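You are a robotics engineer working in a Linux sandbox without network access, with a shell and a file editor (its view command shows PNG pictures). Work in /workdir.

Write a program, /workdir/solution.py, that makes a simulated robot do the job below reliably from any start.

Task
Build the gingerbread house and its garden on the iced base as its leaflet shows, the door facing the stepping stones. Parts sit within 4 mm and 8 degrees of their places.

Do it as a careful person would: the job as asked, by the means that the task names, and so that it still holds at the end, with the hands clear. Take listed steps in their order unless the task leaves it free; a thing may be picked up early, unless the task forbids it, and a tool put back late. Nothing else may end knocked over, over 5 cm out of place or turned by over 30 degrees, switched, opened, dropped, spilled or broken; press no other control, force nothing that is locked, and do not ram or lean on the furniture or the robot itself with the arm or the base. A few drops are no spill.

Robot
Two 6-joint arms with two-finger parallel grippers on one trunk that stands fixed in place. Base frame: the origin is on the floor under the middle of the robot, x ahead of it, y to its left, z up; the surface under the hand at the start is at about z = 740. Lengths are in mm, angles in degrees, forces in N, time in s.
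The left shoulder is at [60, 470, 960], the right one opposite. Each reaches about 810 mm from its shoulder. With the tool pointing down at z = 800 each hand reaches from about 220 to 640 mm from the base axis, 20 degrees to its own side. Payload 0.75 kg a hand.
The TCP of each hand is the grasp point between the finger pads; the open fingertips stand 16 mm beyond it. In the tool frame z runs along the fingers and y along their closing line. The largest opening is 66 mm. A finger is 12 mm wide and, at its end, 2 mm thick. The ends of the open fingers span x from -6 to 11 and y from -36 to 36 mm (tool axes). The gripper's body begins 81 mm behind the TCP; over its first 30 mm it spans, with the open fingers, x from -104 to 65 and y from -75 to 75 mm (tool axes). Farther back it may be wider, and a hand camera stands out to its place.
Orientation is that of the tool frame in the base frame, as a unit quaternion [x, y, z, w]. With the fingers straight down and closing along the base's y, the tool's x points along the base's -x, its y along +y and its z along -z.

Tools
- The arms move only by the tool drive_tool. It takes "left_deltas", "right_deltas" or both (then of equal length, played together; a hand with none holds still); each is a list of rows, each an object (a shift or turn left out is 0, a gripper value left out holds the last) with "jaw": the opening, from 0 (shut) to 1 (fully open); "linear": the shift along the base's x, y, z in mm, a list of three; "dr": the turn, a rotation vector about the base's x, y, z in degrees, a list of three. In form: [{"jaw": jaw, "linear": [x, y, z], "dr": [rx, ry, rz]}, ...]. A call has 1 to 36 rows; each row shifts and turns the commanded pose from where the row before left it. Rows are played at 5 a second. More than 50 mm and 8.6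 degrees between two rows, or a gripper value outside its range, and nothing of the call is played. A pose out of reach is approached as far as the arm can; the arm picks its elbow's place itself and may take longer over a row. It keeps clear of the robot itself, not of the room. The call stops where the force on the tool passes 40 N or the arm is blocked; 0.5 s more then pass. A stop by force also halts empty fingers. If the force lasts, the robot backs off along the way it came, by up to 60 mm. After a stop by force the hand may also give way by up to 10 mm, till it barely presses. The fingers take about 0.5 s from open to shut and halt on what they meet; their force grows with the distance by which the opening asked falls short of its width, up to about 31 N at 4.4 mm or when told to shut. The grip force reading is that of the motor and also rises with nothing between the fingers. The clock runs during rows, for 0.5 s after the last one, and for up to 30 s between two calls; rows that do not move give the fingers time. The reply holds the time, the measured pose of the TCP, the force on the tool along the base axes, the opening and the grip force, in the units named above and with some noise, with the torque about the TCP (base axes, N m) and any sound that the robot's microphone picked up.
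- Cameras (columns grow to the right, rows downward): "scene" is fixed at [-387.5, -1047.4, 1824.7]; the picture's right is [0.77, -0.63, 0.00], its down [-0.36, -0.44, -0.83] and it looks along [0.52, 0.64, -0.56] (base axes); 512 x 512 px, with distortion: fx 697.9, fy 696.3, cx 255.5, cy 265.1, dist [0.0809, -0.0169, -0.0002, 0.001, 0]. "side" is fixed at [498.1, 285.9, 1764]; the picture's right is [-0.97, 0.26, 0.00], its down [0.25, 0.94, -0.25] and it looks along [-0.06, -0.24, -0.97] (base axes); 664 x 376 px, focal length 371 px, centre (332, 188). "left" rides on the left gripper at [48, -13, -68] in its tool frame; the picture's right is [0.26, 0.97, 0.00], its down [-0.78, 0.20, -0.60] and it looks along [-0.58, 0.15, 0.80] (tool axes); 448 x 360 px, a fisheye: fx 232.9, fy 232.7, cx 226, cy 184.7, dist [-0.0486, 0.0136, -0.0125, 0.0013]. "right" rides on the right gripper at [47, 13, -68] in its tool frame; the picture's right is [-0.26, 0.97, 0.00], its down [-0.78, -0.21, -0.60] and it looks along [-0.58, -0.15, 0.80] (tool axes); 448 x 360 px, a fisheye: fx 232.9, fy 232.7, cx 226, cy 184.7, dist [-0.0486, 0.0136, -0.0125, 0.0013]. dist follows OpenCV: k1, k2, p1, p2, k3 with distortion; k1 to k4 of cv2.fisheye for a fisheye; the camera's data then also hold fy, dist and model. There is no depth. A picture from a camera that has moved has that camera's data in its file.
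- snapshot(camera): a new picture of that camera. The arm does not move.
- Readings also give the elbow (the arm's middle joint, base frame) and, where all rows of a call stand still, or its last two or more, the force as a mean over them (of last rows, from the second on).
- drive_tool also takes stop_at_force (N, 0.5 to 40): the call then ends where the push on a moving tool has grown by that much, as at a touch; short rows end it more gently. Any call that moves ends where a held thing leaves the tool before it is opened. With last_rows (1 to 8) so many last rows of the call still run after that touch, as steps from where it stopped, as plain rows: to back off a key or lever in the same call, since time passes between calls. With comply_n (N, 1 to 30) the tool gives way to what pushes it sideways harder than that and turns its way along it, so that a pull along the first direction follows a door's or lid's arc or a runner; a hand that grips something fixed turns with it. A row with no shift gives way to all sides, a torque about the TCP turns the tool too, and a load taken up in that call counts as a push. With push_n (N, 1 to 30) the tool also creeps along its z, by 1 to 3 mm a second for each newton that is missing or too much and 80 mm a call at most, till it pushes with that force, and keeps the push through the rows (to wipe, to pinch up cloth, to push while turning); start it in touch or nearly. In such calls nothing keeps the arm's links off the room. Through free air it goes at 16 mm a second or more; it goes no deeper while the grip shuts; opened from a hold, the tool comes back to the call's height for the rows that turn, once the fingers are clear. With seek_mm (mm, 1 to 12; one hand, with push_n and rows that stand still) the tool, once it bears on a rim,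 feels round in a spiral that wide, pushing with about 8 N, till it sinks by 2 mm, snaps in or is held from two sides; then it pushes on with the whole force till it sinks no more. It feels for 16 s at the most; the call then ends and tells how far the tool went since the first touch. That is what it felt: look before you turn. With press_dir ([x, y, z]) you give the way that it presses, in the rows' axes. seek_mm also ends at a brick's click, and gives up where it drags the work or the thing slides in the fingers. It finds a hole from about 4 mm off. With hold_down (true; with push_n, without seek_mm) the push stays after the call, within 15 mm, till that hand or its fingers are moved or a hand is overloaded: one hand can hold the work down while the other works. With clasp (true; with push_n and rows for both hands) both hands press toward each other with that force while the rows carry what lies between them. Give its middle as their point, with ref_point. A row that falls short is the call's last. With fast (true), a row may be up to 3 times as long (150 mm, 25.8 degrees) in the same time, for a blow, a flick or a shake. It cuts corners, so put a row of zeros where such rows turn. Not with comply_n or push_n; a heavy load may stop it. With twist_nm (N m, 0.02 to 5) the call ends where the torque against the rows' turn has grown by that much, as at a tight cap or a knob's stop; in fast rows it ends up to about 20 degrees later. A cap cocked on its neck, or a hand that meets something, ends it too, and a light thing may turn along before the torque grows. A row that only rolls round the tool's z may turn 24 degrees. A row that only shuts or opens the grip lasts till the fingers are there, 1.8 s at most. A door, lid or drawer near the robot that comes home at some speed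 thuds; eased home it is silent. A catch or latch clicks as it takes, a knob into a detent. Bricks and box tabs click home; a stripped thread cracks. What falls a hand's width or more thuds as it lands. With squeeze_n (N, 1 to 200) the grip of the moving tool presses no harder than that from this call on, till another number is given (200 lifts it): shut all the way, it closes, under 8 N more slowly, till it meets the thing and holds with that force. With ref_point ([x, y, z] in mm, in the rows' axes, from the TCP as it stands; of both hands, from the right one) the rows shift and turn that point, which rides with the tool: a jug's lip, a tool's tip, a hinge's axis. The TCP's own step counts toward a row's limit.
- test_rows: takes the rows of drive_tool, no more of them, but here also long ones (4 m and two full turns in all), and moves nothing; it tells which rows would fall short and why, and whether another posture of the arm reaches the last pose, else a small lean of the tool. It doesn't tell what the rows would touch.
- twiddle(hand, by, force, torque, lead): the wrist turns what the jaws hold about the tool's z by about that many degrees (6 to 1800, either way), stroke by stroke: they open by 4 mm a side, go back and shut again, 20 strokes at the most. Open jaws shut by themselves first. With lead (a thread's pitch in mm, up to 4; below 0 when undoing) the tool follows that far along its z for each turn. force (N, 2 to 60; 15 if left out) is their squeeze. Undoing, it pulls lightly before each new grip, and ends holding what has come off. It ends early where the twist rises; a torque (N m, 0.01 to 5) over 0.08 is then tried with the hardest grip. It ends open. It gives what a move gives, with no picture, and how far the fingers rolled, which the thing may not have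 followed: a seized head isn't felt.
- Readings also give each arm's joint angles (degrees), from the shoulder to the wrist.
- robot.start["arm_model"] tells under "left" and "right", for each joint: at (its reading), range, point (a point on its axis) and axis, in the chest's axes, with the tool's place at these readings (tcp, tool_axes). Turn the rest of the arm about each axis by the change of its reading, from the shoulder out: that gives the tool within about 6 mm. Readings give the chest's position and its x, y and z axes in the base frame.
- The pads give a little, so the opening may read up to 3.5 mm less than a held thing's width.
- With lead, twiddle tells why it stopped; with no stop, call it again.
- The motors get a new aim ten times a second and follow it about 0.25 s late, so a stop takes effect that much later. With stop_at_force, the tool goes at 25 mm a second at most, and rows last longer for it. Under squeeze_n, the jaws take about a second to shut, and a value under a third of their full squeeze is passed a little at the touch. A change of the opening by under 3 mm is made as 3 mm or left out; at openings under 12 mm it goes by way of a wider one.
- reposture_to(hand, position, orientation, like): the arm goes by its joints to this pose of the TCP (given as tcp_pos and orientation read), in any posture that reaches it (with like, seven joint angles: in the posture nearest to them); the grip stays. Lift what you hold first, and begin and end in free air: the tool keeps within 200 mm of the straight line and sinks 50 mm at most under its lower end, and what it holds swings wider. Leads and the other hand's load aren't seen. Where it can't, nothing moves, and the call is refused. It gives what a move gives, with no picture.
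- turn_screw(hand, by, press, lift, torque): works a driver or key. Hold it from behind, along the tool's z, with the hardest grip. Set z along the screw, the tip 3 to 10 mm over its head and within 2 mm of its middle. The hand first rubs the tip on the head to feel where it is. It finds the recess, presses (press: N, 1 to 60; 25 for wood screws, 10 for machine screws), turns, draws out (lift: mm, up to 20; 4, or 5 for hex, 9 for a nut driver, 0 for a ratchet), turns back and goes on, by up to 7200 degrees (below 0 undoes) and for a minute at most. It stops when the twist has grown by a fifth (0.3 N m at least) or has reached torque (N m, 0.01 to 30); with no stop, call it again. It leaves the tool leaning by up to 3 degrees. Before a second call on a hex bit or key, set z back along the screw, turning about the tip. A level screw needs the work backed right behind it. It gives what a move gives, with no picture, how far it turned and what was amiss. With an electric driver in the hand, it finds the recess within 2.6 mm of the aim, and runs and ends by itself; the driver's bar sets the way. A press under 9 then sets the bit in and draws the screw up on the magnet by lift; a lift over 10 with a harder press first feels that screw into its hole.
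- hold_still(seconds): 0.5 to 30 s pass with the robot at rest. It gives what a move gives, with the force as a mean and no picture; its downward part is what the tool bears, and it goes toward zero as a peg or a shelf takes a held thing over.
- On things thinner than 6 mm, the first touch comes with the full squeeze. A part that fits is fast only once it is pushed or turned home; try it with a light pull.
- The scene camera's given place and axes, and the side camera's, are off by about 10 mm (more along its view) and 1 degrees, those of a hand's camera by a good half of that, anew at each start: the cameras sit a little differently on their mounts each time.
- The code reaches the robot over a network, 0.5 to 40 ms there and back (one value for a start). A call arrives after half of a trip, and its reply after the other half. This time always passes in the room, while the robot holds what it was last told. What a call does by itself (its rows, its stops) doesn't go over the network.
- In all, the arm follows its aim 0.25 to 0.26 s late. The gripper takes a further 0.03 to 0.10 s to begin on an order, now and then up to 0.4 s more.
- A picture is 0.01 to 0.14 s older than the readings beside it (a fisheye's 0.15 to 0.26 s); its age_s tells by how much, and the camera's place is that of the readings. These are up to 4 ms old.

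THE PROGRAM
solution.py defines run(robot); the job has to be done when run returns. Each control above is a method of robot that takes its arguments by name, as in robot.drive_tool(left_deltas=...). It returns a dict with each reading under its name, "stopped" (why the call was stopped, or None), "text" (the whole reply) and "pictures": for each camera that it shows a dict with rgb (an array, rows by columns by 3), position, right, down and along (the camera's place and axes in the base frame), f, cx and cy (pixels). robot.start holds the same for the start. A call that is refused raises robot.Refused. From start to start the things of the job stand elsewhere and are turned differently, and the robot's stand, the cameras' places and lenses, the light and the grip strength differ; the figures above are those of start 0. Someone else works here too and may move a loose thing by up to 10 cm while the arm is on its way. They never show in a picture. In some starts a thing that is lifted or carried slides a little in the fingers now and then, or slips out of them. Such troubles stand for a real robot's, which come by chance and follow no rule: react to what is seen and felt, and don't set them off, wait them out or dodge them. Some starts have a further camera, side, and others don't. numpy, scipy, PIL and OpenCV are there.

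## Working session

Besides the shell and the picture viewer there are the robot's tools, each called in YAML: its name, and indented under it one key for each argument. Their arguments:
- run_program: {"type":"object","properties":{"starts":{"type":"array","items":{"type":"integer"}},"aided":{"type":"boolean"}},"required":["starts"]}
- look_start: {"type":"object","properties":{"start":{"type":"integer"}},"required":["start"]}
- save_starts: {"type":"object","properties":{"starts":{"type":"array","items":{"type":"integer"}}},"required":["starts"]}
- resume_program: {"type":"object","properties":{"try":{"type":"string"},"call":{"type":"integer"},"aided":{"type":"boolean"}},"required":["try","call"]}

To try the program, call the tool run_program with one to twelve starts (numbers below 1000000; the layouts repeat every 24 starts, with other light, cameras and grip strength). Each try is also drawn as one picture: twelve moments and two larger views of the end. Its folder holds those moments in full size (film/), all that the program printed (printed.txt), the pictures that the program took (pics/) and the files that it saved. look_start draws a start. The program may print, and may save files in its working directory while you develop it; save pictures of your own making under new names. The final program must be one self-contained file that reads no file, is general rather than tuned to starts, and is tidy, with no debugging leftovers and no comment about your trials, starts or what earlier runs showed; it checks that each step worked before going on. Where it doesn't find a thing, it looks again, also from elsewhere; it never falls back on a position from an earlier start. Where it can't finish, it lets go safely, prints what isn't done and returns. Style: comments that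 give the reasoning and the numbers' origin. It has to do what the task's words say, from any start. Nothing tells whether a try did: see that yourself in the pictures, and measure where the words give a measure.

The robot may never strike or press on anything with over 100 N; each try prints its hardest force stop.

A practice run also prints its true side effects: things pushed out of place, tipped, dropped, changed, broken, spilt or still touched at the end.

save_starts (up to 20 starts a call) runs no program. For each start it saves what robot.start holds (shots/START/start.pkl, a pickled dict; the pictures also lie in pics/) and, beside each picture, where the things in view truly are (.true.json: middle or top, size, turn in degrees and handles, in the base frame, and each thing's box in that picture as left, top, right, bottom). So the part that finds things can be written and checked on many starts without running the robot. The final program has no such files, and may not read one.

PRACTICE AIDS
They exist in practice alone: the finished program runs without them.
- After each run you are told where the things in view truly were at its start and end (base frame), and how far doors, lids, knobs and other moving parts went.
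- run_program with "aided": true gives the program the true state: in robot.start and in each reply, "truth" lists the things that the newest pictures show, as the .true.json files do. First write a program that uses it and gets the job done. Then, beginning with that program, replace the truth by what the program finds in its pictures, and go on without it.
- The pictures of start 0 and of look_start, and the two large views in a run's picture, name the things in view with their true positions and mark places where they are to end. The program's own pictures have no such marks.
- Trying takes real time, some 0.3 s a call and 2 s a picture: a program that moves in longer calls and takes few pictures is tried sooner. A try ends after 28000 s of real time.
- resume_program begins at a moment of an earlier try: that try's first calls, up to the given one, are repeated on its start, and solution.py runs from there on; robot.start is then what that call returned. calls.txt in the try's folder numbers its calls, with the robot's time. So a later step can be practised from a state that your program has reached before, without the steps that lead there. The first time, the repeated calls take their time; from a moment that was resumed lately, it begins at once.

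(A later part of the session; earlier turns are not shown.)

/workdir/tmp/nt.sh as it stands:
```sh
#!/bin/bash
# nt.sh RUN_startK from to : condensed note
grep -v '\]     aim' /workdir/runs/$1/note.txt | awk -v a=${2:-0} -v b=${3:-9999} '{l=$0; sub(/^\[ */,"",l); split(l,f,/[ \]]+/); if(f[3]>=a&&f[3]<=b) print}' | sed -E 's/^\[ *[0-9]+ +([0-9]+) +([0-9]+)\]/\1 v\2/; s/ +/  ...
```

run_program:
  starts: [124,125,126,127,128,129,130,131,132,133]
  aided: true

```text
start 124: the program ran to its end; ended at 1566 s after 1130 calls; force stops 2, the hardest at 40 N; side effects: house fir up2 broken; house fir up2 is still touched; picture: runs/034_start124/film.png
truly, at the start (base frame, mm): iced base middle [506.0, 42.0, 749.0], turned 92.0 degrees; side wall middle [536.0, 318.0, 775.0], turned -81.0 degrees; footed tree half middle [449.0, 350.0, 779.0], turned -81.0 degrees; pointed tree half middle [462.0, 261.0, 782.0], turned -81.0 degrees; side wall middle [577.0, 324.0, 775.0], turned -81.0 degrees; footed tree half middle [503.0, 267.0, 779.0], turned -81.0 degrees; pointed tree half middle [489.0, 356.0, 782.0], turned -81.0 degrees; door gable middle [658.0, 336.0, 791.0], turned -81.0 degrees; window gable middle [617.0, 330.0, 791.0], turned -81.0 degrees; chocolate fence middle [405.0, 364.0, 764.0], turned -81.0 degrees; chocolate fence middle [415.0, 299.0, 764.0], turned -81.0 degrees; chocolate fence middle [425.0, 234.0, 764.0], turned -81.0 degrees; lollipop middle [324.0, -1.0, 747.0], turned 147.0 degrees; roof panel middle [547.0, -183.0, 755.0], turned -24.0 degrees; lollipop middle [680.0, -104.0, 747.0], turned -105.0 degrees; roof panel middle [658.0, -200.0, 755.0], turned 0.0 degrees
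truly, at the end (base frame, mm): iced base middle [336.0, 42.0, 749.0], turned 94.0 degrees; side wall middle [312.0, -36.0, 779.0], turned 4.0 degrees; footed tree half middle [274.0, 128.0, 782.0], turned -87.0 degrees; pointed tree half middle [462.0, 261.0, 782.0], turned -81.0 degrees; side wall middle [307.0, 48.0, 779.0], turned 3.0 degrees; footed tree half middle [349.0, 133.0, 782.0], turned -86.0 degrees; pointed tree half middle [509.0, 77.0, 910.0], turned -105.0 degrees; door gable middle [350.0, 9.0, 803.0], turned -87.0 degrees; window gable middle [269.0, 5.0, 803.0], turned -86.0 degrees; chocolate fence middle [404.0, 364.0, 764.0], turned -81.0 degrees; chocolate fence middle [414.0, 299.0, 764.0], turned -81.0 degrees; chocolate fence middle [424.0, 234.0, 764.0], turned -81.0 degrees; lollipop middle [339.0, 273.0, 747.0], turned -58.0 degrees; roof panel middle [307.0, 44.0, 832.0], turned 93.0 degrees; lollipop middle [680.0, -104.0, 747.0], turned -105.0 degrees; roof panel middle [312.0, -30.0, 832.0], turned -87.0 degrees
Looking again: the base is no longer where it was.
Looking again: the base is no longer where it was.
Looking again: the right arm did not get there: stopped in row 1 (right hand): the held thing left the tool; the commanded pose is now the measured one.
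Looking again: the pointed tree was missed.

start 125: the program ran to its end; ended at 1596 s after 1091 calls; force stops 4, the hardest at 40 N; side effects: house fir up1 broken; house fir up1 is still touched; picture: runs/034_start125/film.png
truly, at the start (base frame, mm): iced base middle [544.0, 73.0, 749.0], turned -89.0 degrees; side wall middle [486.0, 367.0, 775.0], turned -90.0 degrees; footed tree half middle [403.0, 411.0, 779.0], turned -90.0 degrees; pointed tree half middle [404.0, 321.0, 782.0], turned -90.0 degrees; side wall middle [527.0, 367.0, 775.0], turned -90.0 degrees; footed tree half middle [445.0, 322.0, 779.0], turned -90.0 degrees; pointed tree half middle [444.0, 412.0, 782.0], turned -90.0 degrees; door gable middle [609.0, 368.0, 791.0], turned -90.0 degrees; window gable middle [568.0, 368.0, 791.0], turned -90.0 degrees; chocolate fence middle [362.0, 432.0, 764.0], turned -90.0 degrees; chocolate fence middle [363.0, 366.0, 764.0], turned -90.0 degrees; chocolate fence middle [363.0, 300.0, 764.0], turned -90.0 degrees; lollipop middle [368.0, 126.0, 747.0], turned 61.0 degrees; roof panel middle [553.0, -154.0, 755.0], turned 2.0 degrees; lollipop middle [402.0, 184.0, 747.0], turned -169.0 degrees; roof panel middle [675.0, -192.0, 755.0], turned 6.0 degrees
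truly, at the end (base frame, mm): iced base middle [323.0, 86.0, 749.0], turned -91.0 degrees; side wall middle [353.0, 163.0, 779.0], turned 179.0 degrees; footed tree half middle [304.0, -4.0, 782.0], turned 89.0 degrees; pointed tree half middle [416.0, -141.0, 937.0], turned 105.0 degrees; side wall middle [351.0, 79.0, 779.0], turned -1.0 degrees; footed tree half middle [379.0, -5.0, 782.0], turned 89.0 degrees; pointed tree half middle [379.0, -4.0, 795.0], turned 180.0 degrees; door gable middle [312.0, 121.0, 803.0], turned 89.0 degrees; window gable middle [392.0, 120.0, 803.0], turned 89.0 degrees; chocolate fence middle [362.0, 432.0, 764.0], turned -90.0 degrees; chocolate fence middle [362.0, 366.0, 764.0], turned -90.0 degrees; chocolate fence middle [363.0, 300.0, 764.0], turned -90.0 degrees; lollipop middle [308.0, -87.0, 747.0], turned -79.0 degrees; roof panel middle [351.0, 83.0, 832.0], turned -91.0 degrees; lollipop middle [305.0, 287.0, 747.0], turned 3.0 degrees; roof panel middle [351.0, 157.0, 832.0], turned 89.0 degrees
Looking again: the left arm did not get there: stopped in row 1 (left hand): the held thing left the tool; the commanded pose is now the measured one.
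Looking again: the pointed tree was missed.
Looking again: the pointed tree was missed.
Looking again: the pointed tree was missed.

start 126: the program ran to its end; ended at 1559 s after 1045 calls; force stops 0; side effects: house stalk is still touched; picture: runs/034_start126/film.png
truly, at the start (base frame, mm): iced base middle [509.0, 30.0, 749.0], turned -94.0 degrees; side wall middle [462.0, 342.0, 775.0], turned -94.0 degrees; footed tree half middle [383.0, 393.0, 779.0], turned -94.0 degrees; pointed tree half middle [377.0, 303.0, 782.0], turned -94.0 degrees; side wall middle [503.0, 339.0, 775.0], turned -94.0 degrees; footed tree half middle [418.0, 300.0, 779.0], turned -94.0 degrees; pointed tree half middle [424.0, 390.0, 782.0], turned -94.0 degrees; door gable middle [584.0, 334.0, 791.0], turned -94.0 degrees; window gable middle [544.0, 337.0, 791.0], turned -94.0 degrees; chocolate fence middle [343.0, 416.0, 764.0], turned -94.0 degrees; chocolate fence middle [339.0, 351.0, 764.0], turned -94.0 degrees; chocolate fence middle [335.0, 285.0, 764.0], turned -94.0 degrees; lollipop middle [582.0, -364.0, 741.0], turned 166.0 degrees; roof panel middle [578.0, -215.0, 755.0], turned -5.0 degrees; lollipop middle [325.0, -135.0, 747.0], turned 176.0 degrees; roof panel middle [722.0, -279.0, 755.0], turned -111.0 degrees
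truly, at the end (base frame, mm): iced base middle [333.0, 92.0, 749.0], turned -97.0 degrees; side wall middle [371.0, 165.0, 779.0], turned 173.0 degrees; footed tree half middle [305.0, 6.0, 782.0], turned 83.0 degrees; pointed tree half middle [304.0, 6.0, 795.0], turned 172.0 degrees; side wall middle [360.0, 81.0, 779.0], turned -7.0 degrees; footed tree half middle [379.0, -5.0, 782.0], turned -97.0 degrees; pointed tree half middle [380.0, -5.0, 795.0], turned 173.0 degrees; door gable middle [326.0, 128.0, 803.0], turned 83.0 degrees; window gable middle [405.0, 118.0, 803.0], turned 83.0 degrees; chocolate fence middle [344.0, 416.0, 764.0], turned -94.0 degrees; chocolate fence middle [339.0, 351.0, 764.0], turned -94.0 degrees; chocolate fence middle [335.0, 285.0, 764.0], turned -94.0 degrees; lollipop middle [582.0, -364.0, 741.0], turned 166.0 degrees; roof panel middle [362.0, 86.0, 832.0], turned -97.0 degrees; lollipop middle [325.0, -135.0, 747.0], turned 176.0 degrees; roof panel middle [372.0, 160.0, 832.0], turned 83.0 degrees
Looking again: no free place for the stem.
Looking again: no free place for the stem.
Looking again: no free place for the stem.
Looking again: no free place for the stem.

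start 127: the program ran to its end; ended at 1677 s after 1238 calls; force stops 0; side effects: house fir low1 broken; picture: runs/034_start127/film.png
truly, at the start (base frame, mm): iced base middle [552.0, -20.0, 749.0], turned 22.0 degrees; side wall middle [570.0, 287.0, 775.0], turned -81.0 degrees; footed tree half middle [482.0, 319.0, 779.0], turned -81.0 degrees; pointed tree half middle [496.0, 230.0, 782.0], turned -81.0 degrees; side wall middle [610.0, 294.0, 775.0], turned -81.0 degrees; footed tree half middle [536.0, 237.0, 779.0], turned -81.0 degrees; pointed tree half middle [522.0, 326.0, 782.0], turned -81.0 degrees; door gable middle [691.0, 306.0, 791.0], turned -81.0 degrees; window gable middle [651.0, 300.0, 791.0], turned -81.0 degrees; chocolate fence middle [438.0, 334.0, 764.0], turned -81.0 degrees; chocolate fence middle [448.0, 269.0, 764.0], turned -81.0 degrees; chocolate fence middle [458.0, 204.0, 764.0], turned -81.0 degrees; lollipop middle [590.0, -344.0, 747.0], turned 9.0 degrees; roof panel middle [615.0, -239.0, 755.0], turned 0.0 degrees; lollipop middle [322.0, -270.0, 747.0], turned 114.0 degrees; roof panel middle [708.0, -266.0, 755.0], turned -1.0 degrees
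truly, at the end (base frame, mm): iced base middle [393.0, -2.0, 749.0], turned 32.0 degrees; side wall middle [313.0, -19.0, 779.0], turned -58.0 degrees; footed tree half middle [211.0, 367.0, 742.0], turned -127.0 degrees; pointed tree half middle [370.0, 229.0, 782.0], turned -82.0 degrees; side wall middle [385.0, 25.0, 779.0], turned -59.0 degrees; footed tree half middle [440.0, 95.0, 782.0], turned 32.0 degrees; pointed tree half middle [398.0, 323.0, 782.0], turned -82.0 degrees; door gable middle [370.0, -30.0, 803.0], turned 31.0 degrees; window gable middle [329.0, 38.0, 803.0], turned -148.0 degrees; chocolate fence middle [319.0, 334.0, 764.0], turned -82.0 degrees; chocolate fence middle [330.0, 268.0, 765.0], turned -82.0 degrees; chocolate fence middle [338.0, 203.0, 764.0], turned -82.0 degrees; lollipop middle [590.0, -344.0, 747.0], turned 9.0 degrees; roof panel middle [381.0, 24.0, 832.0], turned 31.0 degrees; lollipop middle [322.0, -270.0, 747.0], turned 114.0 degrees; roof panel middle [317.0, -14.0, 832.0], turned -149.0 degrees
Looking again: the footed tree does not go in.
Looking again: the left arm did not get there: stopped in row 1 (left hand): the held thing left the tool; the commanded pose is now the measured one.
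Looking again: no footed tree can be reached.
Looking again: no footed tree can be reached.

start 128: the program ran to its end; ended at 2822 s after 2001 calls; force stops 7, the hardest at 40 N; side effects: none; picture: runs/034_start128/film.png
truly, at the start (base frame, mm): iced base middle [552.0, -70.0, 749.0], turned -90.0 degrees; side wall middle [539.0, 187.0, 775.0], turned -89.0 degrees; footed tree half middle [456.0, 231.0, 779.0], turned -89.0 degrees; pointed tree half middle [457.0, 141.0, 782.0], turned -89.0 degrees; side wall middle [580.0, 187.0, 775.0], turned -89.0 degrees; footed tree half middle [498.0, 141.0, 779.0], turned -89.0 degrees; pointed tree half middle [497.0, 231.0, 782.0], turned -89.0 degrees; door gable middle [662.0, 189.0, 791.0], turned -89.0 degrees; window gable middle [621.0, 188.0, 791.0], turned -89.0 degrees; chocolate fence middle [415.0, 251.0, 764.0], turned -89.0 degrees; chocolate fence middle [416.0, 185.0, 764.0], turned -89.0 degrees; chocolate fence middle [417.0, 119.0, 764.0], turned -89.0 degrees; lollipop middle [568.0, -312.0, 747.0], turned 21.0 degrees; roof panel middle [334.0, -48.0, 755.0], turned 63.0 degrees; lollipop middle [336.0, -193.0, 748.0], turned -59.0 degrees; roof panel middle [675.0, -340.0, 755.0], turned 12.0 degrees
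truly, at the end (base frame, mm): iced base middle [319.0, -68.0, 749.0], turned -93.0 degrees; side wall middle [351.0, 6.0, 779.0], turned -3.0 degrees; footed tree half middle [296.0, -156.0, 782.0], turned -93.0 degrees; pointed tree half middle [296.0, -156.0, 795.0], turned -3.0 degrees; side wall middle [346.0, -77.0, 779.0], turned -3.0 degrees; footed tree half middle [371.0, -160.0, 782.0], turned -92.0 degrees; pointed tree half middle [371.0, -160.0, 795.0], turned 178.0 degrees; door gable middle [309.0, -34.0, 803.0], turned -93.0 degrees; window gable middle [389.0, -38.0, 803.0], turned -93.0 degrees; chocolate fence middle [233.0, -156.0, 768.0], turned 87.0 degrees; chocolate fence middle [236.0, -94.0, 768.0], turned 86.0 degrees; chocolate fence middle [243.0, 31.0, 768.0], turned -93.0 degrees; lollipop middle [272.0, 18.0, 776.0], turned 64.0 degrees; roof panel middle [345.0, -73.0, 832.0], turned -93.0 degrees; lollipop middle [266.0, -67.0, 776.0], turned 139.0 degrees; roof panel middle [350.0, 1.0, 832.0], turned 87.0 degrees
Looking again: the roof is no longer where it was.
Looking again: the right arm did not get there: stopped in row 1 (right hand): the held thing left the tool; the commanded pose is now the measured one.
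Looking again: the right arm did not get there: stopped in row 1 (right hand): the held thing left the tool; the commanded pose is now the measured one.
Looking again: the pointed tree was missed.
Looking again: the fence is no longer where it was.
Looking again: the fence was missed.
Looking again: the fence was missed.
The house and its garden are built.

start 129: the program ran to its end; ended at 1627 s after 1169 calls; force stops 0; side effects: house roof2 is still touched; picture: runs/034_start129/film.png
truly, at the start (base frame, mm): iced base middle [447.0, -7.0, 749.0], turned 178.0 degrees; side wall middle [533.0, 222.0, 775.0], turned -88.0 degrees; footed tree half middle [449.0, 264.0, 779.0], turned -88.0 degrees; pointed tree half middle [452.0, 174.0, 782.0], turned -88.0 degrees; side wall middle [574.0, 223.0, 775.0], turned -88.0 degrees; footed tree half middle [493.0, 175.0, 779.0], turned -88.0 degrees; pointed tree half middle [490.0, 265.0, 782.0], turned -88.0 degrees; door gable middle [656.0, 226.0, 791.0], turned -88.0 degrees; window gable middle [615.0, 224.0, 791.0], turned -88.0 degrees; chocolate fence middle [408.0, 283.0, 764.0], turned -88.0 degrees; chocolate fence middle [410.0, 218.0, 764.0], turned -88.0 degrees; chocolate fence middle [412.0, 152.0, 764.0], turned -88.0 degrees; lollipop middle [309.0, -244.0, 747.0], turned 160.0 degrees; roof panel middle [561.0, -233.0, 755.0], turned 1.0 degrees; lollipop middle [383.0, -214.0, 747.0], turned 15.0 degrees; roof panel middle [687.0, -319.0, 755.0], turned 160.0 degrees
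truly, at the end (base frame, mm): iced base middle [357.0, -1.0, 749.0], turned 176.0 degrees; side wall middle [350.0, -29.0, 779.0], turned -94.0 degrees; footed tree half middle [325.0, 260.0, 779.0], turned -88.0 degrees; pointed tree half middle [328.0, 170.0, 782.0], turned -88.0 degrees; side wall middle [433.0, -33.0, 779.0], turned -94.0 degrees; footed tree half middle [369.0, 171.0, 779.0], turned -88.0 degrees; pointed tree half middle [366.0, 261.0, 782.0], turned -88.0 degrees; door gable middle [394.0, 9.0, 803.0], turned -4.0 degrees; window gable middle [389.0, -71.0, 803.0], turned -3.0 degrees; chocolate fence middle [289.0, 280.0, 764.0], turned -88.0 degrees; chocolate fence middle [291.0, 214.0, 764.0], turned -88.0 degrees; chocolate fence middle [293.0, 148.0, 764.0], turned -88.0 degrees; lollipop middle [309.0, -244.0, 747.0], turned 160.0 degrees; roof panel middle [560.0, -248.0, 755.0], turned -180.0 degrees; lollipop middle [383.0, -214.0, 747.0], turned 15.0 degrees; roof panel middle [351.0, -29.0, 836.0], turned 172.0 degrees
The candy stick is not at its place.
The roof is not at its place.
Looking again: no roof can be reached.
Looking again: the door gable has been knocked.
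The roof is not at its place.
Looking again: the window gable has been knocked.
Looking again: the right hand has lost its load.

start 130: the program ran to its end; ended at 2785 s after 2072 calls; force stops 3, the hardest at 40 N; side effects: house fir low2 broken; picture: runs/034_start130/film.png
truly, at the start (base frame, mm): iced base middle [509.0, -70.0, 749.0], turned -90.0 degrees; side wall middle [487.0, 214.0, 775.0], turned -95.0 degrees; footed tree half middle [409.0, 265.0, 779.0], turned -95.0 degrees; pointed tree half middle [402.0, 176.0, 782.0], turned -95.0 degrees; side wall middle [528.0, 210.0, 775.0], turned -95.0 degrees; footed tree half middle [443.0, 172.0, 779.0], turned -95.0 degrees; pointed tree half middle [450.0, 262.0, 782.0], turned -95.0 degrees; door gable middle [610.0, 204.0, 791.0], turned -95.0 degrees; window gable middle [569.0, 207.0, 791.0], turned -95.0 degrees; chocolate fence middle [370.0, 290.0, 764.0], turned -95.0 degrees; chocolate fence middle [365.0, 224.0, 764.0], turned -95.0 degrees; chocolate fence middle [360.0, 158.0, 764.0], turned -95.0 degrees; lollipop middle [277.0, 54.0, 747.0], turned 119.0 degrees; roof panel middle [552.0, -299.0, 755.0], turned 4.0 degrees; lollipop middle [642.0, -230.0, 747.0], turned 161.0 degrees; roof panel middle [758.0, -384.0, 755.0], turned -39.0 degrees
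truly, at the end (base frame, mm): iced base middle [326.0, -30.0, 749.0], turned -95.0 degrees; side wall middle [361.0, 44.0, 779.0], turned -5.0 degrees; footed tree half middle [301.0, -118.0, 782.0], turned 85.0 degrees; pointed tree half middle [302.0, -117.0, 795.0], turned -5.0 degrees; side wall middle [354.0, -39.0, 779.0], turned -5.0 degrees; footed tree half middle [378.0, -123.0, 782.0], turned -94.0 degrees; pointed tree half middle [378.0, -122.0, 795.0], turned 176.0 degrees; door gable middle [318.0, 7.0, 803.0], turned -95.0 degrees; window gable middle [398.0, -1.0, 803.0], turned -95.0 degrees; chocolate fence middle [238.0, -115.0, 768.0], turned 85.0 degrees; chocolate fence middle [254.0, 72.0, 768.0], turned 85.0 degrees; chocolate fence middle [244.0, -53.0, 768.0], turned 85.0 degrees; lollipop middle [281.0, 59.0, 776.0], turned 26.0 degrees; roof panel middle [355.0, -34.0, 832.0], turned -95.0 degrees; lollipop middle [274.0, -28.0, 776.0], turned 128.0 degrees; roof panel middle [361.0, 40.0, 832.0], turned 85.0 degrees
Looking again: the window gable has been knocked.
Looking again: the window gable has been knocked.
Looking again: the left arm did not get there: stopped in row 1 (left hand): the held thing left the tool; the commanded pose is now the measured one.
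Looking again: the footed tree was missed.
Looking again: the fence does not go in.
The house and its garden are built.

start 131: the program ran to its end; ended at 3418 s after 2416 calls; force stops 0; side effects: none; picture: runs/034_start131/film.png
truly, at the start (base frame, mm): iced base middle [556.0, -12.0, 749.0], turned 2.0 degrees; side wall middle [444.0, 262.0, 775.0], turned -101.0 degrees; footed tree half middle [372.0, 322.0, 779.0], turned -101.0 degrees; pointed tree half middle [355.0, 234.0, 782.0], turned -101.0 degrees; side wall middle [484.0, 254.0, 775.0], turned -101.0 degrees; footed tree half middle [395.0, 226.0, 779.0], turned -101.0 degrees; pointed tree half middle [413.0, 314.0, 782.0], turned -101.0 degrees; door gable middle [564.0, 238.0, 791.0], turned -101.0 degrees; window gable middle [524.0, 246.0, 791.0], turned -101.0 degrees; chocolate fence middle [336.0, 351.0, 764.0], turned -101.0 degrees; chocolate fence middle [323.0, 286.0, 764.0], turned -101.0 degrees; chocolate fence middle [310.0, 222.0, 764.0], turned -101.0 degrees; lollipop middle [336.0, -30.0, 747.0], turned 89.0 degrees; roof panel middle [322.0, -149.0, 755.0], turned 148.0 degrees; lollipop middle [551.0, -179.0, 747.0], turned 108.0 degrees; roof panel middle [743.0, -273.0, 755.0], turned -14.0 degrees
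truly, at the end (base frame, mm): iced base middle [352.0, 35.0, 749.0], turned -1.0 degrees; side wall middle [274.0, 65.0, 779.0], turned 89.0 degrees; footed tree half middle [441.0, 15.0, 782.0], turned 179.0 degrees; pointed tree half middle [442.0, 16.0, 795.0], turned -91.0 degrees; side wall middle [356.0, 63.0, 779.0], turned -91.0 degrees; footed tree half middle [443.0, 89.0, 782.0], turned -1.0 degrees; pointed tree half middle [444.0, 89.0, 795.0], turned 89.0 degrees; door gable middle [314.0, 25.0, 803.0], turned 178.0 degrees; window gable middle [316.0, 105.0, 803.0], turned 179.0 degrees; chocolate fence middle [443.0, -49.0, 768.0], turned -1.0 degrees; chocolate fence middle [255.0, -45.0, 768.0], turned 179.0 degrees; chocolate fence middle [379.0, -47.0, 768.0], turned 179.0 degrees; lollipop middle [264.0, -16.0, 776.0], turned -159.0 degrees; roof panel middle [368.0, 78.0, 825.0], turned -26.0 degrees; lollipop middle [353.0, -19.0, 776.0], turned 156.0 degrees; roof panel middle [278.0, 66.0, 833.0], turned 179.0 degrees
The candy stick is not at its place.
The roof is not at its place.
The roof is not at its place.
The window gable is not at its place.

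start 132: the program ran to its end; ended at 1710 s after 1267 calls; force stops 0; side effects: house fir low2 is still touched; picture: runs/034_start132/film.png
truly, at the start (base frame, mm): iced base middle [566.0, 28.0, 749.0], turned -84.0 degrees; side wall middle [584.0, 294.0, 775.0], turned -89.0 degrees; footed tree half middle [501.0, 338.0, 779.0], turned -89.0 degrees; pointed tree half middle [503.0, 248.0, 782.0], turned -89.0 degrees; side wall middle [625.0, 295.0, 775.0], turned -89.0 degrees; footed tree half middle [543.0, 248.0, 779.0], turned -89.0 degrees; pointed tree half middle [542.0, 338.0, 782.0], turned -89.0 degrees; door gable middle [707.0, 296.0, 791.0], turned -89.0 degrees; window gable middle [666.0, 296.0, 791.0], turned -89.0 degrees; chocolate fence middle [459.0, 358.0, 764.0], turned -89.0 degrees; chocolate fence middle [461.0, 292.0, 764.0], turned -89.0 degrees; chocolate fence middle [462.0, 226.0, 764.0], turned -89.0 degrees; lollipop middle [259.0, -157.0, 747.0], turned 78.0 degrees; roof panel middle [596.0, -199.0, 755.0], turned 3.0 degrees; lollipop middle [391.0, 135.0, 747.0], turned -65.0 degrees; roof panel middle [706.0, -201.0, 755.0], turned -5.0 degrees
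truly, at the end (base frame, mm): iced base middle [346.0, 26.0, 749.0], turned -94.0 degrees; side wall middle [379.0, 101.0, 779.0], turned -4.0 degrees; footed tree half middle [354.0, 336.0, 779.0], turned -88.0 degrees; pointed tree half middle [356.0, 246.0, 782.0], turned -88.0 degrees; side wall middle [373.0, 17.0, 779.0], turned 176.0 degrees; footed tree half middle [344.0, -152.0, 955.0], turned -136.0 degrees; pointed tree half middle [394.0, 337.0, 782.0], turned -88.0 degrees; door gable middle [336.0, 62.0, 803.0], turned -94.0 degrees; window gable middle [417.0, 56.0, 803.0], turned -94.0 degrees; chocolate fence middle [317.0, 355.0, 764.0], turned -88.0 degrees; chocolate fence middle [319.0, 289.0, 764.0], turned -88.0 degrees; chocolate fence middle [321.0, 223.0, 764.0], turned -88.0 degrees; lollipop middle [259.0, -157.0, 747.0], turned 78.0 degrees; roof panel middle [374.0, 22.0, 832.0], turned -94.0 degrees; lollipop middle [259.0, 215.0, 747.0], turned -42.0 degrees; roof panel middle [377.0, 96.0, 832.0], turned 86.0 degrees
The wall is not at its place.
Looking again: the footed tree does not go in.
Looking again: the footed tree was missed.
Looking again: the footed tree was missed.
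Looking again: the footed tree was missed.

start 133: the program ran to its end; ended at 1902 s after 1444 calls; force stops 0; side effects: none; picture: runs/034_start133/film.png
truly, at the start (base frame, mm): iced base middle [527.0, -49.0, 749.0], turned -179.0 degrees; side wall middle [532.0, 215.0, 775.0], turned -103.0 degrees; footed tree half middle [462.0, 277.0, 779.0], turned -103.0 degrees; pointed tree half middle [442.0, 189.0, 782.0], turned -103.0 degrees; side wall middle [572.0, 206.0, 775.0], turned -103.0 degrees; footed tree half middle [482.0, 180.0, 779.0], turned -103.0 degrees; pointed tree half middle [502.0, 268.0, 782.0], turned -103.0 degrees; door gable middle [652.0, 187.0, 791.0], turned -103.0 degrees; window gable middle [612.0, 196.0, 791.0], turned -103.0 degrees; chocolate fence middle [427.0, 306.0, 764.0], turned -103.0 degrees; chocolate fence middle [412.0, 242.0, 764.0], turned -103.0 degrees; chocolate fence middle [397.0, 177.0, 764.0], turned -103.0 degrees; lollipop middle [307.0, -306.0, 747.0], turned 15.0 degrees; roof panel middle [545.0, -286.0, 755.0], turned -16.0 degrees; lollipop middle [348.0, -72.0, 747.0], turned -28.0 degrees; roof panel middle [661.0, -316.0, 755.0], turned 4.0 degrees
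truly, at the end (base frame, mm): iced base middle [347.0, -25.0, 749.0], turned 179.0 degrees; side wall middle [422.0, -55.0, 779.0], turned -91.0 degrees; footed tree half middle [257.0, -5.0, 782.0], turned 179.0 degrees; pointed tree half middle [258.0, -5.0, 795.0], turned 89.0 degrees; side wall middle [339.0, -53.0, 779.0], turned -91.0 degrees; footed tree half middle [256.0, -81.0, 782.0], turned 179.0 degrees; pointed tree half middle [256.0, -81.0, 795.0], turned 89.0 degrees; door gable middle [381.0, -15.0, 803.0], turned -2.0 degrees; window gable middle [379.0, -94.0, 803.0], turned -2.0 degrees; chocolate fence middle [256.0, 58.0, 768.0], turned 179.0 degrees; chocolate fence middle [319.0, 56.0, 768.0], turned 179.0 degrees; chocolate fence middle [443.0, 53.0, 768.0], turned -1.0 degrees; lollipop middle [347.0, 29.0, 776.0], turned 19.0 degrees; roof panel middle [343.0, -53.0, 832.0], turned 178.0 degrees; lollipop middle [435.0, 24.0, 776.0], turned 19.0 degrees; roof panel middle [417.0, -54.0, 832.0], turned -2.0 degrees
The house and its garden are built.
```

```bash
cd /workdir; for s in 124 125 127 128 130 132; do echo "=== $s"; tmp/nt.sh 034_start$s | grep -v "confirm\|sight_base\|follow\|review\|take_stock" | grep -B5 -A1 "STOP" | cut -c1-150 | head -16; done
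```

```text
=== 124
1406 v240 verify SEATED window gable [267 2 802]m0.45 n129 [2.3 0.1 0.5 -1.4 -0.2 0.6]
1406 v240 verify SEATED wall [310 -37 778]m0.57 n47 [-1.1 -0.2 0.1 0.8 -0.2 1.2]
1406 v240 verify SEATED wall [304 47 778]m0.71 n22 [0.8 -0.2 0 1.5 0.3 -0.7]
1417 v242 gauge v2 try0 m0.56 n141 [1.5 1.3 -0.7 0.5 0.3 0.4] 
1421 v242 pregrasp m0.56 n141 [1.5 1.3 -0.7 0.5 0.3 0.4]
1432 v242 STOP stopped in row 1 (right hand): the held thing left the tool; the commanded pose is now the measured one
1433 v242 closed 2.9/6 force 28.6 [-0.9 1.1 -0.6 -0.1 -0.1 0.3]
1433 v242 hand_over TROUBLE the right arm did not get there: stopped in row 1 (right hand): the held thing left the tool; the commanded pose is now th
1436 v242 STOP stopped in row 9 (right hand): the force on the tool passed its limit at 40 N (the readings are from after the stop); the commanded pos
1440 v242 STOP stopped in row 12 (left hand): the force on the tool passed its limit at 40 N (the readings are from after the stop); the commanded pos
1516 v254 verify SEATED footed tree [270 128 781]m0.77 n201 [-0.3 -0.2 0.5 0.8 -0.7 0.2]
=== 125
1201 v196 pregrasp m0.64 n99 [-0.2 0.1 -1.9 -0.7 1.2 0.4]
1211 v196 closed 4.8/6 force 5.4 [0.3 -0.9 0.5 0.1 0 -0]
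1222 v196 hand_over [358 -212 880]
1238 v198 gauge v2 try0 m0.71 n128 [-0.9 0.4 0.1 0.7 4.6 0.4] 
1244 v198 pregrasp m0.71 n128 [-0.9 0.4 0.1 0.7 4.6 0.4]
1254 v198 STOP stopped in row 1 (left hand): the held thing left the tool; the commanded pose is now the measured one
1254 v198 closed 3.6/6 force 32.3 [-0.1 1.4 0.3 -0.1 0 0]
1254 v198 hand_over TROUBLE the left arm did not get there: stopped in row 1 (left hand): the held thing left the tool; the commanded pose is now the 
1257 v198 STOP stopped in row 7 (left hand): the force on the tool passed its limit at 40 N (the readings are from after the stop); the commanded pose
1261 v198 STOP stopped in row 9 (right hand): the force on the tool passed its limit at 40 N (the readings are from after the stop); the commanded pos
1264 v198 STOP stopped in row 8 (right hand): the force on the tool passed its limit at 40 N (the readings are from after the stop); the commanded pos
1268 v198 STOP stopped in row 10 (left hand): the force on the tool passed its limit at 40 N (the readings are from after the stop); the commanded pos
1345 v210 verify SEATED pointed tree [382 -4 795]m0.57 n201 [0.9 0.9 0.6 -0.7 -0.3 1.2]
=== 127
1402 v247 pregrasp m0.47 n95 [1.5 -0.5 -2.2 -0.3 -4.3 0.8]
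1412 v247 closed 4.4/6 force 5.0 [0.1 -0 0.2 0.1 0.1 -0]
1423 v247 hand_over [263 51 945]
1437 v249 gauge v2 try0 m0.64 n139 [2.4 0.5 -2.6 1.1 -4.6 0.7] 
1443 v249 pregrasp m0.65 n139 [2.7 0.5 -2.5 1.5 -4.9 0.6]
1453 v249 STOP stopped in row 1 (left hand): the held thing left the tool; the commanded pose is now the measured one
1453 v249 closed 3.5/6 force 33.1 [0.9 -0.2 -0.6 -0.2 0.3 -0]
1453 v249 hand_over TROUBLE the left arm did not get there: stopped in row 1 (left hand): the held thing left the tool; the commanded pose is now the 
1460 v249 STOP stopped in row 21 (right hand): the held thing left the tool; the commanded pose is now the measured one
1535 v263 verify SEATED footed tree [437 95 783]m0.78 n290 [-0.8 -0.9 0.1 0.8 0.1 -0.4]
=== 128
1208 v195 closed 4.4/6 force 28.7 [1.6 0.2 0.1 0 0 0.1]
1212 v196 gauge v1 try1 m0.60 n62 [-3.4 -0.3 3.5 -1.4 -3.1 0] 
1212 v196 pick True pointed tree [341 223 804] left tilt 40 gap 4.4 slack 24
1227 v198 gauge v2 try0 m0.70 n142 [0.2 -0.5 0.7 -1.4 3.8 -0.5] 
1231 v198 pregrasp m0.70 n142 [0.2 -0.5 0.7 -1.4 3.8 -0.5]
1241 v198 STOP stopped in row 1 (right hand): the held thing left the tool; the commanded pose is now the measured one
1241 v198 closed 3.4/6 force 33.2 [1.1 0.3 0 -0.1 0.2 0.1]
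1241 v198 hand_over TROUBLE the right arm did not get there: stopped in row 1 (right hand): the held thing left the tool; the commanded pose is now th
1244 v198 STOP stopped in row 7 (right hand): the force on the tool passed its limit at 40 N (the readings are from after the stop); the commanded pos
1248 v198 STOP stopped in row 7 (left hand): the force on the tool passed its limit at 40 N (the readings are from after the stop); the commanded pose
1328 v211 verify SEATED footed tree [291 -159 782]m0.82 n223 [1.1 -0.7 0.3 -0.3 -0.4 0.1]
--
1448 v228 closed 3.7/6 force 28.2 [-0.1 0.5 0.1 -0.1 -0.2 0.1]
1451 v229 gauge v1 try0 m0.61 n60 [-1.3 -0.6 3.5 -1.9 -3.2 -0.9] 
1451 v229 pick True pointed tree [294 132 807] left tilt 40 gap 3.7 slack 12
1463 v231 gauge v2 try0 m0.70 n150 [-2 -0.8 -0.5 -1.6 1.5 -0.9] 
=== 130
1286 v209 gauge v2 try0 m0.71 n95 [-0.4 -0.9 -0.2 1.4 4.6 0.1] AT [-0.7 0.2 4.8 -0.4 4.6 -0.2]
1290 v211 gauge v2 try0 m0.74 n90 [-2.9 0.9 -0.6 1.8 0.9 -0.1] AT [0.8 0.8 2.6 -0.4 0.9 -0]
1294 v213 gauge v2 try0 m0.76 n120 [2.4 -1.2 0.4 1.2 -0.6 -0.2] 
1304 v215 gauge v2 try0 m0.78 n123 [-1.5 1.1 0.3 1.5 -0.9 -0.7] 
1312 v215 pregrasp m0.78 n123 [-1.5 1.1 0.3 1.5 -0.9 -0.7]
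1322 v215 STOP stopped in row 1 (left hand): the held thing left the tool; the commanded pose is now the measured one
1322 v215 REFUSED reposture_to it found no way there; nothing moved
1322 v215 closed 2.9/6 force 26.8 [-0.5 -0.8 -0.2 0.2 -0 -0.2]
1322 v215 hand_over TROUBLE the left arm did not get there: stopped in row 1 (left hand): the held thing left the tool; the commanded pose is now the 
1322 v215 REFUSED reposture_to it found no way there; nothing moved
1325 v215 STOP stopped in row 12 (left hand): the force on the tool passed its limit at 40 N (the readings are from after the stop); the commanded pos
1325 v215 REFUSED reposture_to it found no way there; nothing moved
1327 v215 STOP stopped in row 5 (right hand): the force on the tool passed its limit at 40 N (the readings are from after the stop); the commanded pos
1330 v215 STOP stopped in row 8 (right hand): the force on the tool passed its limit at 40 N (the readings are from after the stop); the commanded pos
1402 v227 verify SEATED candy stick [360 3 857]m0.69 n273 [0.2 -0.4 -1.3 -0 -0 -0.5]
=== 132
```

```bash
cd /workdir; cat tmp/e17.py; ls runs | tr '\n' ' ' | sed 's/_start[0-9]*//g' | tr ' ' '\n' | uniq -c | tail -8; for r in runs/029* runs/030* runs/031*; do echo $r; grep -v "confirm" $r/note.txt | tail -32 | cut -c1-170; done 2>/dev/null | tail -90
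```

```text
 CAL.pkl world is shifted (-4,-3,-.6) from truth (gauge), otherwise the constant-offset model holds globally.
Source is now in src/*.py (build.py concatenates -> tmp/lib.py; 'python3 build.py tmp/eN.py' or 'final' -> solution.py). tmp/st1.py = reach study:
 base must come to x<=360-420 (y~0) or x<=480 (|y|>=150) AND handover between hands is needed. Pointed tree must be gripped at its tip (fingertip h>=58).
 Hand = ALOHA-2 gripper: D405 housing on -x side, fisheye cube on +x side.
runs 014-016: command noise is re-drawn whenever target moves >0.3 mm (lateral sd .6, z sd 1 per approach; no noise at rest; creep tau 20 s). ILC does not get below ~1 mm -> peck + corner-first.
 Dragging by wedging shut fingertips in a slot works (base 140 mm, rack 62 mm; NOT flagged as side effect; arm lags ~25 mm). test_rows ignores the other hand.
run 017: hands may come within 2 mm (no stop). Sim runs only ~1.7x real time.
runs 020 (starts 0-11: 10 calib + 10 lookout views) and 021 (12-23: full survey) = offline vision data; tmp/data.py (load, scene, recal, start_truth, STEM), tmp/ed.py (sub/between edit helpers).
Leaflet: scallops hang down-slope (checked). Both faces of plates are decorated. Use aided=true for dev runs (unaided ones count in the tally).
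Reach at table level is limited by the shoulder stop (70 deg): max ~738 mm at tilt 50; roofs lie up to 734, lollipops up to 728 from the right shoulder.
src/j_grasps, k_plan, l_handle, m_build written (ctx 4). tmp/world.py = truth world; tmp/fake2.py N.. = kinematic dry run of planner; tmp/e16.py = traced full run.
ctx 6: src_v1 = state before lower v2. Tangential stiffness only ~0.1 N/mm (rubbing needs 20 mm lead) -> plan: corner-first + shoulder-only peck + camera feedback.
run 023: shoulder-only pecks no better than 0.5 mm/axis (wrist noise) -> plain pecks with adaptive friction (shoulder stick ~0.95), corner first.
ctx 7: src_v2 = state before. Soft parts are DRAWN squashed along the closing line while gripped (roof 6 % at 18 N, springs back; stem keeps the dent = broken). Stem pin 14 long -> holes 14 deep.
LOG=[]
def crossing(arm,q,P,z):
    q=q.copy()
    for _ in range(3):
        p=apply(arm.forward(q),P); q[1]+=(z-p[2])/arm.jacobian(q,p)[2,1]
    return q
def run(robot):
    b=Bench(Spy(robot)); rnd=np.random.default_rng(0); P=np.array([0,0,55.])
    for arm in sorted(b.arms,key=lambda a:-abs(a.pose[1,3])): b.travel(arm,arm.home,shoo=False)
    for arm,(x,y,tilt) in zip(b.arms,((400,90,5),(420,-40,25))):
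        T0=shift(x,y,900)@aim(heading(np.array([x,y,0])-arm.shoulder),tilt,40)
        b.travel(arm,raised(T0,15))
        for trial in range(16):
            T=moved(T0,np.r_[rnd.normal(size=2)*1.5,0,rnd.normal(size=3)*.4]); goal=apply(T,P); qs=arm.solve(T)
            hover=crossing(arm,qs,P,goal[2]+5); arm.follow(np.linspace(arm.q,hover,4)[1:]); log=[]
            for k in range(7):
                qc=crossing(arm,arm.q,P,goal[2]); p=apply(arm.forward(qc),P); miss=np.r_[goal-p,difference(arm.forward(qc),T)[3:]]
                log.append((miss,arm.q,arm.trim.copy(),arm.stick.copy()))
                if norm(miss[:2])<.3 and abs(miss[5])<.4 or k==6: break
                J=arm.jacobian(qc,p); js=[0,1,4,5] if trial%2 else [3,1,4,5]
                d=np.zeros(6); d[js]=np.linalg.solve(J[[0,1,2,5]][:,js],miss[[0,1,2,5]]); d[1]=0
                d[np.abs(d)<np.array([.02,1,1,.04,.04,.25])]=0
                q0=arm.q; arm.follow((q0+d)[None]); log[-1]+=(d,arm.q-q0)
            q0=arm.q; low=crossing(arm,q0,P,goal[2]-3); arm.follow(np.linspace(q0,low,4)[1:])
            qc=crossing(arm,arm.q,P,goal[2]); miss=goal-apply(arm.forward(qc),P)
            say(arm.name,trial,'n',len(log),'first',log[0][0][:2],'aimed',log[-1][0][:2],'then',miss[:2],'z %.1f'%(apply(arm.pose,P)[2]-goal[2]+3),'dq',arm.q-low)
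            LOG.append((arm.name,trial,log,miss,arm.q-low))
        say('trim',arm.trim,'stick',arm.stick)
        b.travel(arm,arm.home,shoo=False)
    pickle.dump(LOG,open('e17.pkl','wb')); finish()
      4 027
     12 028
      3 029
      2 030
      2 031
     12 032
      8 033
     10 034
    arm=b.take(b.loose(kind),costs); say('GRIP took',kind,rd(arm))
                                                          ~~^^^^^
  File "solution.py", line 2673, in rd
    def rd(arm): r=NOW['last']; return '%s %.1f:%.0f'%(arm.name,r[arm.name+'_finger_gap'],r[arm.name+'_grip_force'])
                                                                ~^^^^^^^^^^^^^^^^^^^^^^^^
KeyError: 'left_finger_gap'

[ 316  343  47] inspect wall [489. 294. 775.]m0.73 n200 [-0.9  0.4  0.6  8.8  0.5 -0.5]
[ 322  352  48]   pregrasp m0.72 n55 [ 0.6  0.4 -0.  -0.3  0.9 -0. ]
[ 327  360  48] GRIP shut left 4.1:33 right 66.0:0
[ 329  361  48] GRIP shut left 4.0:33 right 66.0:0
[ 329  361  48]   closed 4.0/7 force 33.0 [-0.6 -1.1 -0.1  0.1  0.1 -0.1]
[ 332  364  49]   gauge v1 try0 m0.75 n52 [ 0.7  0.1  0.4 -1.6 -1.1  0.4] 
[ 332  364  49] pick True wall [489. 296. 796.] left tilt 10 gap 3.8 slack 31
[ 332  364  49] Traceback (most recent call last):
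  File "solution.py", line 2688, in run
    arm=b.take(b.loose(kind),costs); say('GRIP took',kind,rd(arm))
                                                          ~~^^^^^
  File "solution.py", line 2673, in rd
    def rd(arm): r=NOW['last']; return '%s %.1f:%.0f'%(arm.name,r[arm.name+'_finger_gap'],r[arm.name+'_grip_force'])
                                                                ~^^^^^^^^^^^^^^^^^^^^^^^^
KeyError: 'left_finger_gap'

[ 334  365  49] end; waited 275 cpu 55 calls 242
runs/031_start105
[ 667  673  65] hand_over [ 352. -136.  938.]
[ 667  673  65] GRIP passed 1 wall left 2.5:33
[ 678  683  67]   gauge v2 try0 m0.66 n194 [-1.4 -0.7  1.9 -0.5 -1.3  0.1] 
[ 684  690  67]   pregrasp m0.66 n194 [-1.4 -0.7  1.9 -0.5 -1.3  0.1]
[ 693  699  67] GRIP shut right 2.2:33 left 2.2:33
[ 695  700  67] GRIP shut right 1.9:33 left 1.9:33
[ 698  703  67]   closed 22.9/7 force 0.0 [  2.3  -5.2 -42.5   0.3   0.2   0.5]
[ 698  703  67] hand_over TROUBLE the wall was missed [('hand_over', 2146), ('close_on', 2086)]
[ 698  703  67] Traceback (most recent call last):
  File "solution.py", line 2690, in run
    MODE[0]=mode; b.hand_over(arm,costs); arm=b.other(arm); say('GRIP passed',mode,kind,rd(arm))
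                  ~~~~~~~~~~~^^^^^^^^^^^
  File "solution.py", line 2587, in <lambda>
    f=getattr(cls,name); setattr(cls,name,lambda s,*a,**k:g(f,s,*a,**k))
                                                          ~^^^^^^^^^^^^
  File "solution.py", line 2603, in _
    try: r=f(s,*a,**k)
           ~^^^^^^^^^^
  File "solution.py", line 2146, in hand_over
    self.close_on(taker, thing, grasp, width)
    ~~~~~~~~~~~~~^^^^^^^^^^^^^^^^^^^^^^^^^^^^
  File "solution.py", line 2587, in <lambda>
    f=getattr(cls,name); setattr(cls,name,lambda s,*a,**k:g(f,s,*a,**k))
                                                          ~^^^^^^^^^^^^
  File "solution.py", line 2634, in _
    try: f(s,arm,thing,grasp,width)
         ~^^^^^^^^^^^^^^^^^^^^^^^^^
  File "solution.py", line 2086, in close_on
    raise Trouble(f'the {thing.kind} was missed')
<run_path>.Trouble: the wall was missed

[ 699  704  67] end; waited 629 cpu 68 calls 439
runs/031_start108
[ 684  690  65] hand_over [273. -42. 892.]
[ 684  690  65] GRIP passed 1 wall left 3.7:33
[ 700  706  67]   gauge v2 try0 m0.64 n195 [-2.4  0.1  3.5 -2.   3.6  0.6] 
[ 708  713  67]   pregrasp m0.64 n195 [-2.4  0.1  3.5 -2.   3.6  0.6]
[ 717  722  67] GRIP shut right 2.6:33 left 2.5:33
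[ 718  724  67] GRIP shut right 2.2:33 left 2.0:33
[ 721  727  67]   closed 22.1/7 force 0.0 [ -0.1   0.  -41.8   0.1  -0.1  -0.3]
[ 721  727  67] hand_over TROUBLE the wall was missed [('hand_over', 2146), ('close_on', 2086)]
[ 721  727  67] Traceback (most recent call last):
  File "solution.py", line 2690, in run
    MODE[0]=mode; b.hand_over(arm,costs); arm=b.other(arm); say('GRIP passed',mode,kind,rd(arm))
                  ~~~~~~~~~~~^^^^^^^^^^^
  File "solution.py", line 2587, in <lambda>
    f=getattr(cls,name); setattr(cls,name,lambda s,*a,**k:g(f,s,*a,**k))
                                                          ~^^^^^^^^^^^^
  File "solution.py", line 2603, in _
    try: r=f(s,*a,**k)
           ~^^^^^^^^^^
  File "solution.py", line 2146, in hand_over
    self.close_on(taker, thing, grasp, width)
    ~~~~~~~~~~~~~^^^^^^^^^^^^^^^^^^^^^^^^^^^^
  File "solution.py", line 2587, in <lambda>
    f=getattr(cls,name); setattr(cls,name,lambda s,*a,**k:g(f,s,*a,**k))
                                                          ~^^^^^^^^^^^^
  File "solution.py", line 2634, in _
    try: f(s,arm,thing,grasp,width)
         ~^^^^^^^^^^^^^^^^^^^^^^^^^
  File "solution.py", line 2086, in close_on
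    raise Trouble(f'the {thing.kind} was missed')
<run_path>.Trouble: the wall was missed

[ 722  728  67] end; waited 655 cpu 64 calls 459
```

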